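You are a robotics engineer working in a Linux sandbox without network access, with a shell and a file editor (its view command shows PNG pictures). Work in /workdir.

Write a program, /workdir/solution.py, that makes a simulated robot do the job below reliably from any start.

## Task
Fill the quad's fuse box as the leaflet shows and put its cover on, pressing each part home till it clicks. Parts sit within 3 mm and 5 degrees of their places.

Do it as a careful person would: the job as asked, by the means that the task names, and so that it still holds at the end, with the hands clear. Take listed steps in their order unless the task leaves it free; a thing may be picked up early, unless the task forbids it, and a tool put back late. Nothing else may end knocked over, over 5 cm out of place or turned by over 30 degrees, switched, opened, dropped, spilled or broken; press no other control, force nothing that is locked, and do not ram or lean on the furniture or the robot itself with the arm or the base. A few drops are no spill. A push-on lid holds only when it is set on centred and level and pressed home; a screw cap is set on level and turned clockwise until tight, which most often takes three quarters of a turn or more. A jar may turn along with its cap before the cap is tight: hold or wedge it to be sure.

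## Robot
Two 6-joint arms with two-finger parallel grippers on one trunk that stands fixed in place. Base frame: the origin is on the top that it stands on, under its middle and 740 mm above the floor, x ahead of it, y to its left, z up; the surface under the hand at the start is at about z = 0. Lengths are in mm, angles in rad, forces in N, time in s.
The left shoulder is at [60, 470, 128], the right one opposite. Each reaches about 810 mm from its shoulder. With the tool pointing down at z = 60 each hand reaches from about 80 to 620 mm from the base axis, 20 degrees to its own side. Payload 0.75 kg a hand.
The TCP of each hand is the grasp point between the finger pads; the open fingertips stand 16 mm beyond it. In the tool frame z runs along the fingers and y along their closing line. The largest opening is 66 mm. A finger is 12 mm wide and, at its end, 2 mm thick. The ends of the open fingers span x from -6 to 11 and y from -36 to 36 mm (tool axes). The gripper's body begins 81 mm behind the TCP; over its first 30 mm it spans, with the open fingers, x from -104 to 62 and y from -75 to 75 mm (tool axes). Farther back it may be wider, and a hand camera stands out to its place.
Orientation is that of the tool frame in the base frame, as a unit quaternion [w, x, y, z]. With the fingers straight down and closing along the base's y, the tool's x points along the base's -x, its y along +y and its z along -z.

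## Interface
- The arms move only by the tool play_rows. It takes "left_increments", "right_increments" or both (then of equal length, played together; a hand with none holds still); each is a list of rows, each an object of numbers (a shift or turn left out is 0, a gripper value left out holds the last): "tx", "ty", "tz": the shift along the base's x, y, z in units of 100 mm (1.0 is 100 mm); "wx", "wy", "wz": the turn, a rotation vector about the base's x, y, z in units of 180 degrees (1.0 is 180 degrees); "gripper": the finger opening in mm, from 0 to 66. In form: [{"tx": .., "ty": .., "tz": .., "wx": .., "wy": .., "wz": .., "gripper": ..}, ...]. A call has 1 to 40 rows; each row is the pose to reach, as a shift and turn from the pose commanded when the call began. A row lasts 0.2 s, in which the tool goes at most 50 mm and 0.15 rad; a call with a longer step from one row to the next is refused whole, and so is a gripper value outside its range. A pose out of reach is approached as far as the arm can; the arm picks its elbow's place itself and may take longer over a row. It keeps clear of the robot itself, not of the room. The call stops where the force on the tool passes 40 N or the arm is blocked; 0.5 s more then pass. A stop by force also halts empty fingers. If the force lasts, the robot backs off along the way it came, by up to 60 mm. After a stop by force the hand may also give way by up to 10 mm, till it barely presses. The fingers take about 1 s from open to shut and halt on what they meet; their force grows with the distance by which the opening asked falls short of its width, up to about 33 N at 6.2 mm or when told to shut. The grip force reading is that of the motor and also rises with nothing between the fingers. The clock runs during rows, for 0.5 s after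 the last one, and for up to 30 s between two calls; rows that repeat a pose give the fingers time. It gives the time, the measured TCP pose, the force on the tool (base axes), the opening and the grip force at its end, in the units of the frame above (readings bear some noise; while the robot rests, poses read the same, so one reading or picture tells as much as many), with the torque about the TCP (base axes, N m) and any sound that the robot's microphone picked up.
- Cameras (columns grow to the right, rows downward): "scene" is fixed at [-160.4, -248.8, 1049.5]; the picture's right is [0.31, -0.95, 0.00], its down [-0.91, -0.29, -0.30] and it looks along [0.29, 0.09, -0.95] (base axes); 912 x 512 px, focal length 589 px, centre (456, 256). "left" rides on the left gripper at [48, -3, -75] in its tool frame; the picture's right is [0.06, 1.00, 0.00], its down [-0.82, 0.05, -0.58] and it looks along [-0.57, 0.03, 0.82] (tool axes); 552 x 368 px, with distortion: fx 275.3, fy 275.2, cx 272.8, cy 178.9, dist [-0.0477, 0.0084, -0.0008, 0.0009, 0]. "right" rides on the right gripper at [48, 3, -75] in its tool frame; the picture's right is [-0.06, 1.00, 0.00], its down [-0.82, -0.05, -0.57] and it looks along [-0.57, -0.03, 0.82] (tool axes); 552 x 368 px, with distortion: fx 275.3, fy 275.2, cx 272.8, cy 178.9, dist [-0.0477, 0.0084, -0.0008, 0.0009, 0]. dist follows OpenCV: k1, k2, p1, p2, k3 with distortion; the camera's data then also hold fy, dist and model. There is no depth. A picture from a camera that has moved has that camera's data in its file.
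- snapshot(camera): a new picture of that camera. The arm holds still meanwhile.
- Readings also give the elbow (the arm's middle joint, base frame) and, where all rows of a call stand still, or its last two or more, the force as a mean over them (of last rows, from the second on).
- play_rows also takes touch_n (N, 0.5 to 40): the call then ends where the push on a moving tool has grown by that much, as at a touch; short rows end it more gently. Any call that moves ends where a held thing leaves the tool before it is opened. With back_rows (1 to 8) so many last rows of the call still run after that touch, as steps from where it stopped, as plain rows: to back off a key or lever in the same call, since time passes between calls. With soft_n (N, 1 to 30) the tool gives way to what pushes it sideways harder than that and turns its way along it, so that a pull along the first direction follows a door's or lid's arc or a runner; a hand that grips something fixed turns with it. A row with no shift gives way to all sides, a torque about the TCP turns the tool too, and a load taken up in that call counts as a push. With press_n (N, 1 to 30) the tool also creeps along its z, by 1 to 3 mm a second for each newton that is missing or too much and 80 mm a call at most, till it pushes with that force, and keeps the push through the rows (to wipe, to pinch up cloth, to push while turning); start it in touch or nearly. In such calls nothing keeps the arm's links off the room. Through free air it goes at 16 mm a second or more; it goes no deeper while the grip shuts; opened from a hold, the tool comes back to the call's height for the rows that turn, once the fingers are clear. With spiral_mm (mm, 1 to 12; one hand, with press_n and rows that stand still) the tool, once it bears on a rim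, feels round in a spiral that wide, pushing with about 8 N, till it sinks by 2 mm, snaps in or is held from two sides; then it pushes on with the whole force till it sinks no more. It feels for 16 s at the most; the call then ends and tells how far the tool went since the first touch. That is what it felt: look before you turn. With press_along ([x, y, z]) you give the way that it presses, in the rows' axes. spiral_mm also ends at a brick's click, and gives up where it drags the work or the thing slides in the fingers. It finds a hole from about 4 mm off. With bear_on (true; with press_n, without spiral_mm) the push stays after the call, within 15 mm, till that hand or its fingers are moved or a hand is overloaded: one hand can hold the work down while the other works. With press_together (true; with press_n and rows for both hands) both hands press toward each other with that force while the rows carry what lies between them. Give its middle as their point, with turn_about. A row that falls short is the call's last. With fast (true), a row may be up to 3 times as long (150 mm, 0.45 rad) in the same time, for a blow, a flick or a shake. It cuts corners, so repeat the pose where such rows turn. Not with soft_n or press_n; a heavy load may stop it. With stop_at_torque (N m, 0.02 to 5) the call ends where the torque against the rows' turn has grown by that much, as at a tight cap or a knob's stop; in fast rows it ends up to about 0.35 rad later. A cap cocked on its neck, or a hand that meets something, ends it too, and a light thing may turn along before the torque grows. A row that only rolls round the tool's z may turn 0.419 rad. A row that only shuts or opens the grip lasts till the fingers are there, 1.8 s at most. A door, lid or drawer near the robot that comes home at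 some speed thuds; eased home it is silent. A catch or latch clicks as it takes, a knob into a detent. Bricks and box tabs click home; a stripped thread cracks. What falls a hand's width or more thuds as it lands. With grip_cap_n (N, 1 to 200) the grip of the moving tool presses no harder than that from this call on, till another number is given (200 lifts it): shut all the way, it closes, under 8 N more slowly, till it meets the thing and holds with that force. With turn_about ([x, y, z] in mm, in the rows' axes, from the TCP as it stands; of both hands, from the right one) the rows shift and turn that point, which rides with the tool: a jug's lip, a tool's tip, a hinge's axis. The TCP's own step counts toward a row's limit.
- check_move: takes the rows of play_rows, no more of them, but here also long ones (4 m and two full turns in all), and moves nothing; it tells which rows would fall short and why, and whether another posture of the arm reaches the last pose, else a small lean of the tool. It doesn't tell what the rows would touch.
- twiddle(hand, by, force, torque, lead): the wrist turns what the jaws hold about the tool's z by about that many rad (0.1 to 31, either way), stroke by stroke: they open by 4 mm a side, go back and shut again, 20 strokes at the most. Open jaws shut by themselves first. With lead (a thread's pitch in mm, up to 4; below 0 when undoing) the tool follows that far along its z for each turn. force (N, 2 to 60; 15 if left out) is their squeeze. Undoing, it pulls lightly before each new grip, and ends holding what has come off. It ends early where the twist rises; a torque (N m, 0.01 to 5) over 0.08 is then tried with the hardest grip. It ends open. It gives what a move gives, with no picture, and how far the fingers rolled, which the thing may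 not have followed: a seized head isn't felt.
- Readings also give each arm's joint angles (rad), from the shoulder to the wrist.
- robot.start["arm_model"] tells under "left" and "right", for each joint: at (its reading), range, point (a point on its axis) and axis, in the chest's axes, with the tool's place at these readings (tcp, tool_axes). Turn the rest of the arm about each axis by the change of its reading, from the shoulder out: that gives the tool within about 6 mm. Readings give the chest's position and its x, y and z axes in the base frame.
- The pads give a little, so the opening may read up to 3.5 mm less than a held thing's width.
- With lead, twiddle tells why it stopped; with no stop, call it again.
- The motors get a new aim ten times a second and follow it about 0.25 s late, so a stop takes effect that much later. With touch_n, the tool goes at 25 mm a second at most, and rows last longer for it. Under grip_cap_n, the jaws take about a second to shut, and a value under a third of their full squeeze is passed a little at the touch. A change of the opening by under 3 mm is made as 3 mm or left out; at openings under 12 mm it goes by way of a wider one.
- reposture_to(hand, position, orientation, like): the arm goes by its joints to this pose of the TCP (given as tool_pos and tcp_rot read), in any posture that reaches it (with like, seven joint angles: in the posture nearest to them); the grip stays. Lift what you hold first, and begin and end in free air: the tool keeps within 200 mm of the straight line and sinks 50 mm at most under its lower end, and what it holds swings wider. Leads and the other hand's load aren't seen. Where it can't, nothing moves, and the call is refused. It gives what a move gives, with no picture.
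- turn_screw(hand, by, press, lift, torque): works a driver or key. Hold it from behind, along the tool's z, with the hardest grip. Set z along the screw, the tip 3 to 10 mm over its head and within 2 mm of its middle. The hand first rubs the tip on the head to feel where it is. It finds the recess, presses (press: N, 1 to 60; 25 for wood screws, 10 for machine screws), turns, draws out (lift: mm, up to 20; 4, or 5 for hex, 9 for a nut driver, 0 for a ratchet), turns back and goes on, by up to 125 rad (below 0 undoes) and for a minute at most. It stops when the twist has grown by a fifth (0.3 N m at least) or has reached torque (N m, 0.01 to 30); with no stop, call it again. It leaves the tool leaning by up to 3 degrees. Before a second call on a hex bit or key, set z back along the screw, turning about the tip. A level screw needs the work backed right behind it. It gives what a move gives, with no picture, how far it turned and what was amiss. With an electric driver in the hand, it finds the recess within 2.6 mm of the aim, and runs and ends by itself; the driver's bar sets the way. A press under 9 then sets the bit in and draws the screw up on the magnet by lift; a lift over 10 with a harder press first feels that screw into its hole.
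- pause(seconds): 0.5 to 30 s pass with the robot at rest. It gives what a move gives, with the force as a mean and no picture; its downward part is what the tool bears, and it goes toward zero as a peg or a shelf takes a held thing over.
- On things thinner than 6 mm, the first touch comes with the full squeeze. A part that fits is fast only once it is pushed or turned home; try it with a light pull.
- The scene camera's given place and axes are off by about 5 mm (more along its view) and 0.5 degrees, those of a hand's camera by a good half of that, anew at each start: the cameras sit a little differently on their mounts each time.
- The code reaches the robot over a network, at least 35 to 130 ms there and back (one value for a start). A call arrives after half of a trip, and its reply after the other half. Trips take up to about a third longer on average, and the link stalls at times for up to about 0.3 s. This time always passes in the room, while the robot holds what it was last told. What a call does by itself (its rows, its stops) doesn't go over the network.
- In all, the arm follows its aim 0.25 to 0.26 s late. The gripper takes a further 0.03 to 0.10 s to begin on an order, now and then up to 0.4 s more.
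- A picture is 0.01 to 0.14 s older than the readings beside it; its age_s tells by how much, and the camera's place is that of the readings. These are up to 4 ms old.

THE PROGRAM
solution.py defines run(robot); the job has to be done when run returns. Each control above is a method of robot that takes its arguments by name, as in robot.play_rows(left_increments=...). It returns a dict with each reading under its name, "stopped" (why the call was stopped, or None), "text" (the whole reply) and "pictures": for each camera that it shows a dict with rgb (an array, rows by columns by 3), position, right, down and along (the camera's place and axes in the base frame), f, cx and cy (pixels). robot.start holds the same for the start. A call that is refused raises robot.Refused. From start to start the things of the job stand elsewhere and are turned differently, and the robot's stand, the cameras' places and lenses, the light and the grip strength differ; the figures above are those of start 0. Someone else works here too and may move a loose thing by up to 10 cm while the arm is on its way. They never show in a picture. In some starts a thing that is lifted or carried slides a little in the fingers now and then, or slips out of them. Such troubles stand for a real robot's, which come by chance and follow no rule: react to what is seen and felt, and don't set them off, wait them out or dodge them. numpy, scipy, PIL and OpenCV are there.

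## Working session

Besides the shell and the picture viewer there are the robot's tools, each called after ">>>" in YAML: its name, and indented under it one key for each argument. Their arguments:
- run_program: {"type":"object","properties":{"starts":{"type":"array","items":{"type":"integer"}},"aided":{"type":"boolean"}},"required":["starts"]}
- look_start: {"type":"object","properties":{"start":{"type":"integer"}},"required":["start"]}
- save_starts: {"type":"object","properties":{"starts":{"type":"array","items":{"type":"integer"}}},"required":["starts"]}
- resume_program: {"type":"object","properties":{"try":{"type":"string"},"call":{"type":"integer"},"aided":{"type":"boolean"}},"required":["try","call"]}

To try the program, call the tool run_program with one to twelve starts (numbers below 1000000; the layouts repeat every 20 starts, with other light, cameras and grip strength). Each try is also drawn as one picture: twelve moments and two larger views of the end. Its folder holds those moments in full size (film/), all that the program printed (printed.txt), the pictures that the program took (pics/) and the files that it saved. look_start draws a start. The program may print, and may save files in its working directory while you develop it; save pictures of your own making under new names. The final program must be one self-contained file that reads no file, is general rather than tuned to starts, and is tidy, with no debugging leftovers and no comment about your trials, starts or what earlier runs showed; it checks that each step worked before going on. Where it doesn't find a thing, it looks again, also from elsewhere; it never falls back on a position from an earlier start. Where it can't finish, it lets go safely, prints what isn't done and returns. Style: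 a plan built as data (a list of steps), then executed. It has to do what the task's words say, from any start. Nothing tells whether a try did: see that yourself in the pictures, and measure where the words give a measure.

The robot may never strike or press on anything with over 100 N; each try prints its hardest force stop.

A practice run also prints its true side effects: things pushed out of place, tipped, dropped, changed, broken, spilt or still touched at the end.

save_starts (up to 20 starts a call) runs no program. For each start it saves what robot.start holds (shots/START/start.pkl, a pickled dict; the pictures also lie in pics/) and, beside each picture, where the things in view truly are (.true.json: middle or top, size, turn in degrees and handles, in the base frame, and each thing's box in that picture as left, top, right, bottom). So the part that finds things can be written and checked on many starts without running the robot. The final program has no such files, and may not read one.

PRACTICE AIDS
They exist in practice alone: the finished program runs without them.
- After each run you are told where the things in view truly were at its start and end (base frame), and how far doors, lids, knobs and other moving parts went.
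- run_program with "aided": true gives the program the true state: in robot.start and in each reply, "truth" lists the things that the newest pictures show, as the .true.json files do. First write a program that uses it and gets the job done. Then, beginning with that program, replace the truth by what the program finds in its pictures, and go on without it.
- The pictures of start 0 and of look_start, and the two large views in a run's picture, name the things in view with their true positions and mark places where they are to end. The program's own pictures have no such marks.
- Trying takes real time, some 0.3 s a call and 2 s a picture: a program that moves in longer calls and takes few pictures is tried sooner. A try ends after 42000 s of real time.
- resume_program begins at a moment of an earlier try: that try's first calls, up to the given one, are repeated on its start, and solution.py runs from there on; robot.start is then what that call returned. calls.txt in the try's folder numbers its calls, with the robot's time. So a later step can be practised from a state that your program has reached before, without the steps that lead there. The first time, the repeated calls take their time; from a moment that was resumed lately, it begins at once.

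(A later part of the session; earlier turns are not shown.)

```bash
cd /workdir && ls && wc -l src/* && cat runs/076_start1200/notes.txt | cut -c1-220 | sed -n 1,400p | grep -n "" | sed -n '/blue/,$p' | head -220
```

```text
__pycache__
armfit.py
armfit2.py
ba0.py
ba1.py
ba2.py
ba3.py
base.py
build.sh
calls.py
col.py
data.py
dbg.py
dev.py
e_work_old.py
ed.py
fb1.py
fc1.py
fc2.py
fc3.py
fc4.py
fc5.py
fc6.py
fc7.py
fc8.py
fc9.py
fin.py
final_037.py
geo.py
kin.py
lint.py
mont.py
moves.py
ns.py
p1.py
p10.py
p2.py
p3.py
p4.py
p5.py
p6.py
p7.py
p8.py
p9.py
pics
replay.py
runs
s1.py
s10.py
s11.py
s12.py
s13.py
s14.py
s15.py
s16.py
s17.py
s18.py
s19.py
s2.py
s20.py
s21.py
s22.py
s3.py
s4.py
s5.py
s6.py
s7.py
s8.py
s9.py
shots
slides.py
solution.py
src
src_bak015
src_bak017
src_bak021
src_bak027
src_bak029
src_bak032
src_bak033
src_bak034
src_bak036
src_bak037
src_bak064
src_bak074
start0
t1.py
t10.py
t11.py
t12.py
t13.py
t2.py
t3.py
t4.py
t5.py
t6.py
t7.py
t8.py
t9.py
t_box.py
t_box2.py
t_box3.py
t_chk.py
t_cov.py
t_drop.py
t_drop2.py
t_feel.py
t_feel2.py
t_feel3.py
t_feel4.py
t_grip.py
t_near.py
t_put.py
t_reach.py
t_redo.py
t_res.py
t_res2.py
t_res3.py
t_res4.py
tl.py
v
   185 src/a_core.py
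   327 src/b_edges.py
   373 src/c_shapes.py
   199 src/d_arm.py
   209 src/e_things.py
   758 src/f_job.py
  2051 total
8:13 colours {-100: 'orange', -60: 'yellow', -20: 'red', 20: 'white', 60: 'green', 100: 'blue'} 2.59 [-2. 50. -1.] [ 2.41 2.56 2.59 2.49 1.64 1.53 1.37 1.56 1.48 -1. ]
9:17 see fuse box m 3.04 w 18 sl 18/18 [ 3.5 7.4 -0.9 1.3 2.4 -1.1]
10:20 see fuse rack m 1.87 w 4 sl 0/0 [ 6.3 -1.8 2. -0.1 -0.6 0.1]
11:23 see fuse rack m 1.90 w 4 sl 0/0 [ 1.1 -0.5 0.3 0.1 0.2 0.1]
12:25 see fuse rack m 1.91 w 4 sl 0/0 [ 0.8 -0.3 -0.1 -0.1 -0.1 0.1]
13:31 feel yellow fuse s 0.64 [-0. -0.9 0.4 0.3 -0.1 -0.1] 28.0
14:31 lifted [ 0.9 143.7] h 43.6 [-0.3 -0.4 1.2] [-0. -1. -3.]
15:35 feel yellow fuse s 0.65 S [-0. -0.8 0.5 0.2 -0.2 -0.1] 28.0
16:35 see fuse box m 2.98 w 2.5 sl 13/13 [ 0.1 -0.5 0. -0.6 0.4 -0.2]
17:35 hover [ 0.3 -1.6] h 64.6 [ 0.5 -0.5 0.2] [ 1. -6. 0.]
18:37 feel yellow fuse s 0.68 S [-0.3 -0.7 0.8 0.2 0.3 -0.3] 28.0
19:37 see fuse box m 2.92 w 2.5 sl 14/14 [ 0.7 -0.3 0.6 0.4 -0.5 0.2]
20:37 hover [0.9 1.9] h 43.4 [ 0.1 0.7 -0.4] [ 1. -7. 1.]
21:39 feel yellow fuse s 0.66 S [-0. -0.7 0.7 0.1 -0.4 -0. ] 28.0
22:39 see fuse box m 2.81 w 1 sl 14/14 [ 0.9 0. 0.1 0.1 -0.1 0.1]
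23:39 hover [-2.5 0.2] h 29.5 [-0.6 0.3 -0.4] [ 0. -1. 2.]
24:44 feel yellow fuse s 0.71 S [-0.2 -0.7 0.7 0.3 0.1 -0.3] 28.0
25:44 see fuse box m 2.94 w 1 sl 14/14 [ 0.3 -0.5 -0.3 -0.1 -0. 0.1]
26:44 hover [0.6 0.9] h 18.0 [-0.1 0.1 0.1] [-0. 6. -1.]
27:45 sink [0. 0.] [-0.1 -1.6] h 18.9 [-0.3 -0.4 -0.2] [-1. 5. -1.]
28:46 sink [0. 0.] [-0. 0.7] h 17.0 [0.4 0.4 0.1] [-0. -0. 1.]
29:47 sink [0. 0.] [0.2 0.8] h 15.3 [ 0.4 -0.2 0.1] [ 1. -6. 0.]
30:48 sink [0. 0.] [-0. 0.8] h 14.3 [ 0.1 -0.1 0.1] [ 1. -6. -0.]
31:49 sink [0. 0.] [-0.2 -1.7] h 14.5 [-0.5 0.1 -0.3] [-0. 1. 1.]
32:50 sink [0. 0.] [-0.2 0.5] h 13.7 [0. 0.1 0. ] [-1. 3. -0.]
33:51 sink [0. 0.] [-1.1 0.7] h 11.9 [ 0.4 -0. 0. ] [ 0. -0. 5.]
34:52 sink [0. 0.] [1. 0.2] h 11.6 [0. 0.1 0.1] [ 1. -5. -0.]
35:53 sink [0. 0.] [-0.9 -0.2] h 11.1 [-0.1 0.1 0.1] [ 1. -6. 0.]
36:54 sink [0. 0.] [-0.2 -0.6] h 8.7 [-0.2 -0.1 -0.2] [ 1. -5. 3.]
37:55 sink [0. 0.] [-0.2 -0.6] h 8.6 [-0.2 -0.1 -0. ] [ 0. -3. 3.]
38:56 feel yellow fuse s 0.68 S [-0.2 -0.8 0.6 -0. -0. -0.1] 28.0
39:57 sink [-0.2 -0.5] [-0.2 -0.7] h 8.5 [-0.4 0.2 0.1] [-1. 1. 2.]
40:58 sink [-0.2 -0.5] [-0. -0.7] h 8.0 [ 0. -0.1 0.1] [-0. 4. 4.]
41:59 sink [-0.1 -0.5] [-0. -0.7] h 4.9 [-0.1 -0.1 -0.2] [ 1. -6. 8.]
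42:60 sink [-0.1 -0.6] [ 0. -0.7] h 4.9 [-0. -0.2 -0.2] [ 2. -7. 9.]
43:61 sink [-0. -0.5] [ 0. -0.6] h 4.7 [-0.1 0.1 0.1] [ 1. -8. 10.]
44:62 sink [-0.1 -0.7] [-0.1 -0.6] h 4.7 [ 0. 0.2 -0. ] [0. 4. 8.]
45:63 sink [-0.1 -0.7] [ 0.2 -0.6] h 4.1 [ 0. -0.4 -0. ] [ 1. -4. 12.]
46:64 sink [ 0.1 -0.6] [ 0. -0.7] h 3.3 [-0. 0.2 -0. ] [ 1. -4. 16.]
47:65 sink [-0.1 -0.7] [ 0. -0.6] h 3.1 [-0. -0. -0.] [ 1. -2. 14.]
48:66 sink [-0.1 -0.7] [ 0. -0.6] h 3.0 [-0. -0. -0.] [ 1. -2. 17.]
49:67 sink [-0.1 -0.7] [ 0.3 -0.5] h 0.5 [-0.1 -0.1 -0. ] [ 2. -6. 17.]
50:68 sink [ 0.1 -0.6] [ 0.1 -0.6] h -0.3 [ 0.3 -0. -0. ] [ 1. 4. 15.] snap
51:69 relaxed [ 0.1 -0.6] h -0.2 [ 0.3 -0. -0. ] [ 0. -1. -2.]
52:70 feel yellow fuse s 0.60 S [-0.2 -0.9 0.5 -0.4 0.1 -0.2] 28.0
53:70 clicked [ 0.1 -0.7] h -0.2 [ 0.1 0. -0. ] [ 0. -1. -2.]
54:77 see fuse box m 3.06 w 4 sl 14/14 [-2.9 1.4 -0.1 0.2 -0.3 -0. ]
55:80 see fuse rack m 1.88 w 4 sl 0/0 [-2.3 0.9 -0.4 0.1 0.1 -0.2]
56:83 see fuse rack m 1.88 w 4 sl 0/0 [ 1.1 -0.6 -0.3 -0.1 -0.1 0.1]
57:85 see fuse rack m 1.91 w 4 sl 0/0 [ 1. -0.7 -0. -0.1 -0.1 0.1]
58:95 feel red fuse s 0.71 [ 0.1 -1.9 -1.5 0.3 0.3 -0.2] 28.0
59:95 lifted [ 0.9 165.4] h 41.2 [-0.6 0.2 0.8] [-1. -0. -2.]
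60:99 feel red fuse s 0.70 S [ 0.2 -1.8 -1.3 0.3 0.1 -0.2] 28.0
61:99 see fuse box m 2.93 w 2.5 sl 12/12 [ 1.2 -0.2 -0.1 -0.1 0.5 -0.1]
62:99 hover [-1.2 1.4] h 63.3 [ 0.2 -0.8 0.4] [ 0. -5. -0.]
63:101 feel red fuse s 0.70 S [ 0.2 -1.8 -1.2 0.2 0.3 -0.2] 28.0
64:101 see fuse box m 2.95 w 2.5 sl 12/12 [ 0.1 -0.3 0.5 0.1 -0.4 -0. ]
65:101 hover [ 1.4 -1.7] h 47.0 [-0.4 0.1 0. ] [ 1. -0. 2.]
66:103 feel red fuse s 0.74 S [ 0.2 -1.8 -1.5 0.4 0.1 -0.1] 28.0
67:103 see fuse box m 2.87 w 1 sl 14/14 [ 1. -0.4 -0.6 -0.1 0.2 0.1]
68:103 hover [-1.6 0.7] h 27.0 [-0.1 -0. -0.2] [ 0. -0. 1.]
69:105 feel red fuse s 0.68 S [ 0.2 -1.6 -1.3 0.6 0.1 -0.1] 28.0
70:105 see fuse box m 2.94 w 1 sl 12/12 [ 0.2 -0.1 0.6 0.1 -0.4 0.1]
71:105 hover [ 0.3 -0. ] h 17.4 [-0. 0.4 -0.1] [-0. -1. 1.]
72:106 sink [0. 0.] [-0.8 1.1] h 13.9 [0.4 0.2 0. ] [-0. 2. 0.]
73:107 sink [0. 0.] [-0.5 0.6] h 12.6 [ 0.3 -0.1 0. ] [ 0. -1. 1.]
74:108 sink [0. 0.] [1.2 0.2] h 10.9 [-0. -0.1 0. ] [-0. -1. 1.]
75:109 sink [0. 0.] [-0.2 0.3] h 10.5 [ 0.1 -0.1 -0.1] [0. 0. 1.]
76:110 sink [0. 0.] [-0. -0.4] h 8.5 [-0.2 0.1 0. ] [ 0. -2. 1.]
77:111 feel red fuse s 0.72 S [ 0.1 -1.5 -0.8 0.4 0.1 -0.1] 28.0
78:112 sink [-0. -0.2] [-0.2 -1.3] h 8.8 [-0.4 -0.1 0. ] [0. 3. 0.]
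79:113 sink [-0.1 -0.3] [-0.1 -1. ] h 8.7 [-0.2 -0.1 0.1] [-1. 2. 0.]
80:114 sink [-0.1 -0.3] [ 0.2 -1.1] h 7.6 [-0.1 0.1 0.1] [-0. 1. 2.]
81:115 sink [ 0.1 -0.3] [ 0.3 -0.1] h 3.4 [-0.1 -0. -0.1] [ 1. -8. 6.]
82:116 sink [ 0.1 -0.2] [0.2 0. ] h 3.3 [ 0.1 -0.1 -0.1] [ 0. -0. 0.]
83:117 sink [ 0.1 -0.1] [ 0.3 -0. ] h 3.0 [ 0. -0.2 0.1] [ 3. -6. 9.]
84:118 sink [ 0.1 -0.1] [0.5 0. ] h 2.8 [ 0.1 0.1 -0.1] [ 1. -7. 9.]
85:119 sink [ 0.3 -0.1] [ 0.4 -0.2] h 1.5 [-0.1 -0. -0. ] [ 2. -6. 14.]
86:120 sink [ 0.2 -0.2] [ 0.4 -0. ] h 1.5 [ 0.2 -0. -0.1] [1. 1. 8.]
87:121 sink [ 0.2 -0.1] [ 0.4 -0. ] h 1.5 [-0.1 0.1 0.2] [ 3. -9. 7.]
88:122 sink [ 0.2 -0.1] [ 0.4 -0. ] h -0.8 [ 0.4 0.1 -0.1] [ 1. 4. 13.]
89:123 sink [ 0.2 -0.1] [ 0.5 -0.2] h -1.0 [-0.2 -0.1 0.1] [ 3. -6. 9.]
90:124 sink [ 0.2 -0.2] [ 0.8 -0.3] h -2.5 [-0.1 -0.1 -0.1] [ 2. 2. 14.] snap
91:125 relaxed [ 0.8 -0.3] h -2.5 [-0.1 -0.1 -0.1] [-0. 2. -0.]
92:126 feel red fuse s 0.69 [ 0.1 -2.2 -0.8 -1.8 0.2 -0.1] 28.0
93:126 clicked [ 0.7 -1.3] h -2.1 [-2.3 -0.1 -0.1] [-0. 2. -0.]
94:135 see fuse box m 2.93 w 4 sl 14/14 [-0.5 -0.1 -1.3 -0.7 -2.8 -0.4]
95:138 see fuse rack m 1.89 w 4 sl 0/0 [-3.2 -0.4 -1.5 -0.2 0. -0.3]
96:141 see fuse rack m 1.90 w 4 sl 0/0 [ 1.5 -0.5 0.3 0. -0.1 0.2]
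97:143 see fuse rack m 1.91 w 4 sl 0/0 [ 1.7 -0.3 0.3 -0.1 -0.1 0.1]
98:149 feel green fuse s 0.67 [-0.1 -0.5 -1.1 0.2 0.1 0.1] 28.0
99:149 lifted [ -2.1 317.2] h 44.6 [-0.3 2.7 0.9] [ 1. -0. -3.]
100:153 feel green fuse s 0.80 S [ 0.2 -0.9 -1.8 0.4 -0.1 0.2] 28.0
101:153 see fuse box m 2.81 w 2.5 sl 5/5 [ 0.9 0.4 0.9 -0.6 -0.7 0.1]
102:153 hover [-0.3 -0.8] h 61.7 [ 0.5 0.7 -0.1] [ 2. -6. -1.]
103:155 feel green fuse s 0.77 S [ 0.2 -0.7 -1.5 0.3 -0.1 0. ] 28.0
104:155 see fuse box m 2.73 w 2.5 sl 4/4 [ 0.8 -0.3 -0.9 0.5 0.6 0.2]
105:155 hover [-1.3 0.4] h 48.6 [-0.6 -0.4 -0.4] [ 0. -8. 1.]
106:158 feel green fuse s 0.76 S [ 0.1 -0.3 -0.8 0.1 -0.2 0.1] 28.0
107:158 see fuse box m 2.80 w 1 sl 7/7 [ 0.5 -0.8 0.3 0.4 0.1 -0.1]
108:158 hover [-0. 1.4] h 25.4 [-0.2 -0.1 0.2] [-1. 6. -0.]
109:160 feel green fuse s 0.73 S [ 0.1 -0.3 -0.8 -0. -0.3 0.2] 28.0
110:160 see fuse box m 2.68 w 1 sl 6/6 [ 0.1 0. -0.2 -0. -0.1 -0. ]
111:160 hover [ 0.6 -0.5] h 18.8 [ 0. -0. 0.3] [-1. 6. -1.]
112:161 sink [0. 0.] [ 0.7 -0.3] h 15.8 [ 0.1 0.3 -0.3] [ 1. -7. -1.]
113:162 sink [ 0. -0.3] [ 0.1 -0.4] h 14.8 [-0.3 -0.1 -0.3] [ 1. -7. 0.]
114:163 sink [ 0. -0.5] [-1.2 0.1] h 15.8 [ 0.1 -0.3 0.3] [-1. 6. -1.]
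115:164 sink [ 0. -0.5] [ 0.7 -0.5] h 13.2 [ 0.2 -0.2 -0.2] [-0. 5. -0.]
116:165 sink [ 0. -0.5] [-0.3 -0.9] h 13.1 [0.1 0.2 0.1] [ 1. -6. 0.]
117:166 sink [ 0. -0.5] [0.1 0. ] h 10.1 [-0.3 0.1 0.1] [ 1. -9. 2.]
118:167 sink [ 0. -0.1] [ 0.1 -0. ] h 9.7 [-0.1 -0.1 -0. ] [-0. 6. 1.]
119:168 sink [ 0. -0.1] [ 0.1 -0.2] h 7.0 [ 0.3 0. -0.1] [0. 7. 4.]
120:169 feel green fuse s 0.78 S [-0.1 -0.1 -0.5 -0.2 -0.1 0.2] 28.0
121:170 sink [ 0. -0.] [ 0.2 -0. ] h 6.4 [-0.1 0. 0.1] [ 2. -5. 5.]
122:171 sink [ 0.1 -0. ] [ 0.3 -0.3] h 3.1 [-0.2 -0.1 0.2] [ 2. -3. 11.]
123:172 sink [ 0.2 -0.1] [ 0.3 -0.2] h 3.1 [-0. 0.1 -0. ] [-0. 5. 5.]
124:173 sink [ 0.1 -0.1] [ 0.3 -0.2] h 2.8 [0. 0.1 0.1] [ 1. -2. 11.]
125:174 sink [ 0.1 -0.1] [0.4 0.1] h 2.1 [ 0. -0.2 0.1] [ 1. -3. 12.]
126:175 sink [0.2 0. ] [ 0.4 -0.2] h 1.6 [-0.1 0.2 -0. ] [ 1. -3. 16.] snap
127:176 relaxed [ 0.4 -0.1] h 1.7 [-0.1 0.2 -0. ] [-1. 6. -7.]
128:177 feel green fuse s 0.78 S [-0.1 0.2 -0.2 -0.1 0. 0.2] 28.0
129:177 clicked [0.3 0.1] h 1.9 [-0.1 0.2 -0. ] [-1. 6. -7.]
130:184 see fuse box m 2.83 w 4 sl 11/12 [-2.9 2.5 0.2 0.5 3.6 -0.2]
131:187 see fuse rack m 1.86 w 4 sl 0/0 [-1. 2.6 2.2 0.1 0.2 -0.3]
132:190 see fuse rack m 1.89 w 4 sl 0/0 [ 0.7 -0.7 0.6 0.5 -0.1 0.1]
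133:192 see fuse rack m 1.88 w 4 sl 0/0 [ 1. -0.4 -1. -0.5 0.4 0. ]
134:198 feel orange fuse s 0.63 [ 0. -0.7 0.8 0.2 0.1 0.1] 28.0
135:198 lifted [ 1.2 138.1] h 44.9 [-0.4 0.1 0.9] [-0. 0. -3.]
136:202 feel orange fuse s 0.67 S [ 0.1 -0.6 0.9 0.3 -0. 0.1] 28.0
137:202 see fuse box m 2.87 w 2.5 sl 8/8 [ 0.1 -0.8 1.2 -0.2 -0. -0.2]
138:202 hover [-1.1 1.3] h 63.8 [ 0.2 -0.2 0.1] [ 2. -11. 1.]
139:204 feel orange fuse s 0.69 S [ 0.2 -0.8 0.3 0.6 0.3 0. ] 28.0
140:204 see fuse box m 3.00 w 2.5 sl 9/9 [ 0.8 0.2 0.5 0.5 -0.8 0.3]
141:204 hover [1.2 0.2] h 44.4 [-0.4 0.9 -0.2] [ 1. -9. 0.]
142:206 feel orange fuse s 0.70 [-0.1 -0.3 1.4 0.2 -0. 0.1] 28.0
143:206 see fuse box m 3.01 w 1 sl 10/10 [ 0.3 -0.3 0.3 0.1 -0.1 0.1]
144:206 hover [-1.3 0.3] h 30.0 [-0.8 0.1 -0.3] [-0. -2. 1.]
145:208 feel orange fuse s 0.70 S [-0.1 -0.4 1.3 0.2 -0. 0.1] 28.0
146:208 see fuse box m 2.96 w 1 sl 9/9 [ 0.3 -0.4 -0.1 -0.1 0. 0.1]
147:208 hover [-0.4 1.1] h 17.5 [ 0.1 -0.1 0.1] [-1. -0. 1.]
148:209 sink [0. 0.] [ 0.2 -0.5] h 14.9 [-0. -0.1 0.1] [-1. 5. -0.]
149:210 sink [0. 0.] [ 0.5 -0.1] h 15.5 [ 0. 0.3 -0.2] [ 0. -2. -1.]
150:211 sink [0. 0.] [-0.2 1.1] h 11.7 [ 0.1 0. -0.2] [ 2. -8. 1.]
151:212 sink [0. 1.] [-1.6 1.2] h 11.6 [0.1 0. 0.3] [ 1. -7. 2.]
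152:213 sink [0. 1.] [0.7 2. ] h 11.6 [-0. -0.1 -0.2] [ 0. -4. 1.]
153:214 sink [0. 1.] [0.7 1.6] h 11.5 [ 0.1 -0.1 0.1] [-1. 8. 4.]
154:215 sink [0. 1.6] [0.7 1.5] h 11.5 [ 0. -0. 0.1] [ 0. -4. 3.]
155:216 sink [0. 1.6] [0.7 1.3] h 11.5 [-0.2 0. -0. ] [ 2. -5. 8.]
156:217 sink [0. 0.] [0.2 0.5] h 4.1 [ 0.4 -0.1 -0. ] [-0. 7. 5.]
157:218 feel orange fuse s 0.64 [-0.7 0.4 2.7 -0.5 1.4 -0.6] 28.0
158:219 sink [-0.9 0.9] [-0.4 0.9] h 4.1 [-0. 0.1 -0.3] [1. 3. 6.]
159:220 sink [-0.6 0.8] [-0.5 0.9] h 2.4 [-0.1 -0.2 -0. ] [ 2. -5. 11.]
160:221 sink [-0.7 0.9] [-0.6 0.9] h 2.4 [ 0. 0.1 -0. ] [1. 4. 8.]
161:222 sink [-0.7 0.8] [-0.6 0.9] h 2.1 [ 0. 0.1 -0. ] [ 0. 2. 10.]
162:223 sink [-0.7 0.8] [-0.2 0.7] h -0.0 [-0.2 -0. 0.1] [ 1. -2. 14.] snap
163:224 relaxed [-0.2 0.8] h -0.0 [-0.4 -0. -0. ] [ 1. -7. 5.]
164:225 feel orange fuse s 0.60 [-0.4 -0.6 2.2 -2.2 1.4 -0.7] 28.0
165:225 clicked [ 0.2 -0.6] h -0.5 [-2.1 -0.1 -0.2] [ 1. -7. 5.]
166:232 see fuse box m 2.92 w 4 sl 9/9 [-3.1 0.6 -1. -0.5 0.3 -0.2]
167:235 see fuse rack m 1.76 w 4 sl 0/0 [-4.8 -0.9 -2. -0.1 0.1 -0. ]
168:238 see fuse rack m 1.80 w 4 sl 0/0 [ 2. -0. -0.5 0.1 -0.4 0.1]
169:241 see fuse rack m 1.78 w 4 sl 0/0 [ 1.5 -0.2 -0.1 -0.1 0.1 0.2]
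170:248 feel blue fuse s 0.65 [ 0.1 -0.9 -0.6 0.1 0.1 -0.1] 28.0
171:248 lifted [ -1.7 320.8] h 40.6 [0. 0.4 1.1] [ 0. -0. -2.]
172:252 feel blue fuse s 0.73 S [ 0.1 -0.8 -0.5 0.1 0.2 -0.2] 28.0
173:252 see fuse box m 2.87 w 2.5 sl 7/7 [1.1 0.2 0.4 0.2 0. 0. ]
174:252 hover [-1.4 0.6] h 64.8 [-0.4 0.1 -0.3] [ 0. -9. 1.]
175:254 feel blue fuse s 0.67 S [ 0.1 -0.7 -0.4 0.1 0.1 -0.1] 28.0
176:254 see fuse box m 2.90 w 2.5 sl 9/9 [ 0.5 -0. 0.9 0.3 -0.5 0.1]
177:254 hover [0.2 1.3] h 43.2 [-0.3 0.5 0.4] [-0. 4. 0.]
178:256 feel blue fuse s 0.63 S [ 0.1 -0.7 -0.4 0.2 0.1 -0. ] 28.0
179:256 see fuse box m 2.92 w 1 sl 9/9 [ 0.7 -0.3 -0.2 -0. -0. 0.1]
180:256 hover [-1.6 -0.2] h 29.4 [ 0. -0.2 -0.6] [0. 1. 1.]
181:260 feel blue fuse s 0.56 S [ 0.1 -0.7 -0.7 0.7 0.2 -0.1] 28.0
182:260 see fuse box m 2.88 w 1 sl 6/6 [ 0.5 -0.1 -0.1 0. -0.1 0.1]
183:260 hover [-0.9 -0.6] h 18.1 [0.1 0.1 0. ] [-1. 6. -1.]
184:261 sink [0. 0.] [ 0.1 -0.5] h 17.2 [ 0.1 -0. -0.3] [ 1. -7. 0.]
185:262 sink [0. 0.] [1.2 0.5] h 14.4 [ 0.1 -0. 0.3] [ 1. -6. -0.]
186:263 sink [0. 0.] [-0.2 0.7] h 13.4 [-0. -0. -0.3] [ 1. -8. -0.]
187:264 sink [0. 0.7] [-0.6 1.8] h 11.6 [ 0.2 -0.1 0. ] [ 0. -1. 1.]
188:265 sink [0. 0.7] [ 1.2 -1.3] h 12.9 [-0.4 -0.1 -0. ] [-1. 6. -0.]
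189:266 sink [0. 0.7] [-1.3 1.5] h 10.2 [0.2 0.2 0. ] [ 1. -7. 0.]
190:267 sink [0. 0.7] [-1.5 2. ] h 10.5 [0.3 0.2 0. ] [ 1. -4. -1.]
191:268 sink [0. 0.7] [-1.2 1. ] h 10.1 [-0.3 -0. -0.2] [-1. -3. 12.]
192:269 sink [0. 0.7] [0.7 0.8] h 10.3 [-0.2 -0.2 0. ] [-2. 6. 3.]
193:270 sink [0. 0.7] [0.8 0.8] h 10.4 [ 0.1 -0.2 0. ] [-1. 7. 5.]
194:271 sink [0. 0.7] [0.8 0.8] h 10.3 [-0.5 -0. 0.3] [ 1. -7. 6.]
195:272 sink [0. 0.7] [0.7 0.7] h 10.3 [ 0.5 -0. -0.2] [-1. 8. 10.]
196:273 sink [0. 0.] [0.5 0.8] h 10.3 [-0. -0. 0.3] [ 2. -5. 6.]
197:274 sink [0. 0.] [0.5 0.7] h 10.2 [-0.2 -0. -0.2] [ 1. 3. 13.]
198:275 sink [0. 0.] [0.2 0.1] h 10.0 [ 0.1 0.1 -0.2] [ 1. 8. 13.]
199:276 sink [0. 1.] [0.3 0. ] h 10.1 [-0.3 -0.1 0.3] [ 1. -5. 8.]
200:277 sink [0. 1.] [-1.6 0.7] h 11.0 [ 0.1 0.1 -0.3] [-0. 5. -1.]
201:278 sink [0. 1.] [-0.7 1.8] h 10.0 [0.3 0.2 0.2] [ 0. -3. 7.]
202:279 sink [0. 1.] [-0.6 1.7] h 10.0 [0.2 0.1 0.2] [-1. 0. 5.]
203:280 sink [0. 1.] [-0.2 1.1] h 9.8 [-0.1 -0.1 -0.5] [-1. -2. 13.]
204:281 sink [ 0. -1.] [ 0.3 -3.6] h 8.8 [-0.1 0.1 -0. ] [-2. 7. 15.]
205:282 sink [ 0. -3.6] [ 0.3 -3.9] h 8.8 [-0.3 0.1 0.2] [ 0. 1. 17.]
206:283 sink [ 1.3 -0.5] [ 0.6 -2.7] h 8.8 [-0.7 -0. 0.2] [ 1. -10. 11.]
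207:284 sink [ 1.3 -3. ] [ 0.8 -2.3] h 8.4 [0.7 0.1 0.1] [-2. 4. 14.]
208:285 feel blue fuse s 0.56 [ 0. 0.8 0.4 8.8 0.7 -0.3] 28.0
209:286 sink [ 0.8 -0.8] [ 0.7 -1.2] h 9.2 [-0.4 -0.2 -0.1] [ 0. -6. 11.]
210:287 sink [ 0.8 -1.1] [ 0.6 -1.3] h 9.2 [ 0. 0.2 -0.1] [-2. 4. 16.]
211:288 sink [ 0.8 -1.1] [ 0.7 -1.3] h 9.1 [ 0. 0. -0.1] [-0. -3. 24.]
212:289 sink [ 0.8 -1.1] [ 0.9 -2.3] h 6.6 [-0.4 -0.1 0.1] [-0. -5. 26.]
213:290 sink [ 0.9 -1.2] [ 0.9 -2.2] h 6.6 [-0.1 -0.1 0.1] [-1. 0. 19.]
214:291 sink [ 0.9 -1.2] [0.9 1.1] h 6.1 [ 0. -0.1 0.1] [ 2. -10. 15.]
215:292 sink [0.9 0.9] [0.7 1. ] h 5.8 [ 0. 0.2 -0.1] [-0. -2. 23.]
216:293 sink [0.8 0.9] [0.6 1.2] h 5.4 [ 0.1 -0.2 -0.1] [ 0. -1. 24.]
217:294 sink [0.8 1. ] [0.6 2.3] h 0.8 [ 0.7 0.2 -0.1] [-1. -2. 24.]
218:295 sink [0.7 1. ] [0.7 2.8] h -0.9 [0. 0.2 0. ] [-0. -6. 18.]
219:296 sink [0.8 1. ] [1.1 0.9] h -2.5 [ 0.2 -0.5 -0.1] [-1. 6. 21.]
220:297 sink [1. 0.9] [ 0.9 -1.6] h -4.7 [-0.5 0.2 0. ] [-1. -3. 23.]
221:298 relaxed [ 0.9 -1.8] h -4.8 [-0.6 0.4 0. ] [-0. -3. 4.]
222:298 fault it doesn't click
223:304 feel blue fuse s 0.55 [ 0.2 -2. 13. 11.3 0.4 0.2] 28.0
224:304 fault it isn't held as it has to be
225:308 SHORT n: row 5 (row 5: the arm is stretched; short by 11.0 mm and 0.017 rad)
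226:312 sink [0. 0.] [-0.1 0.6] h 16.1 [0.1 0. 0.1] [0. 0. 2.]
227:313 sink [0. 0.] [-0.9 0.4] h 14.0 [0.4 0.1 0. ] [0. 1. 2.]
```

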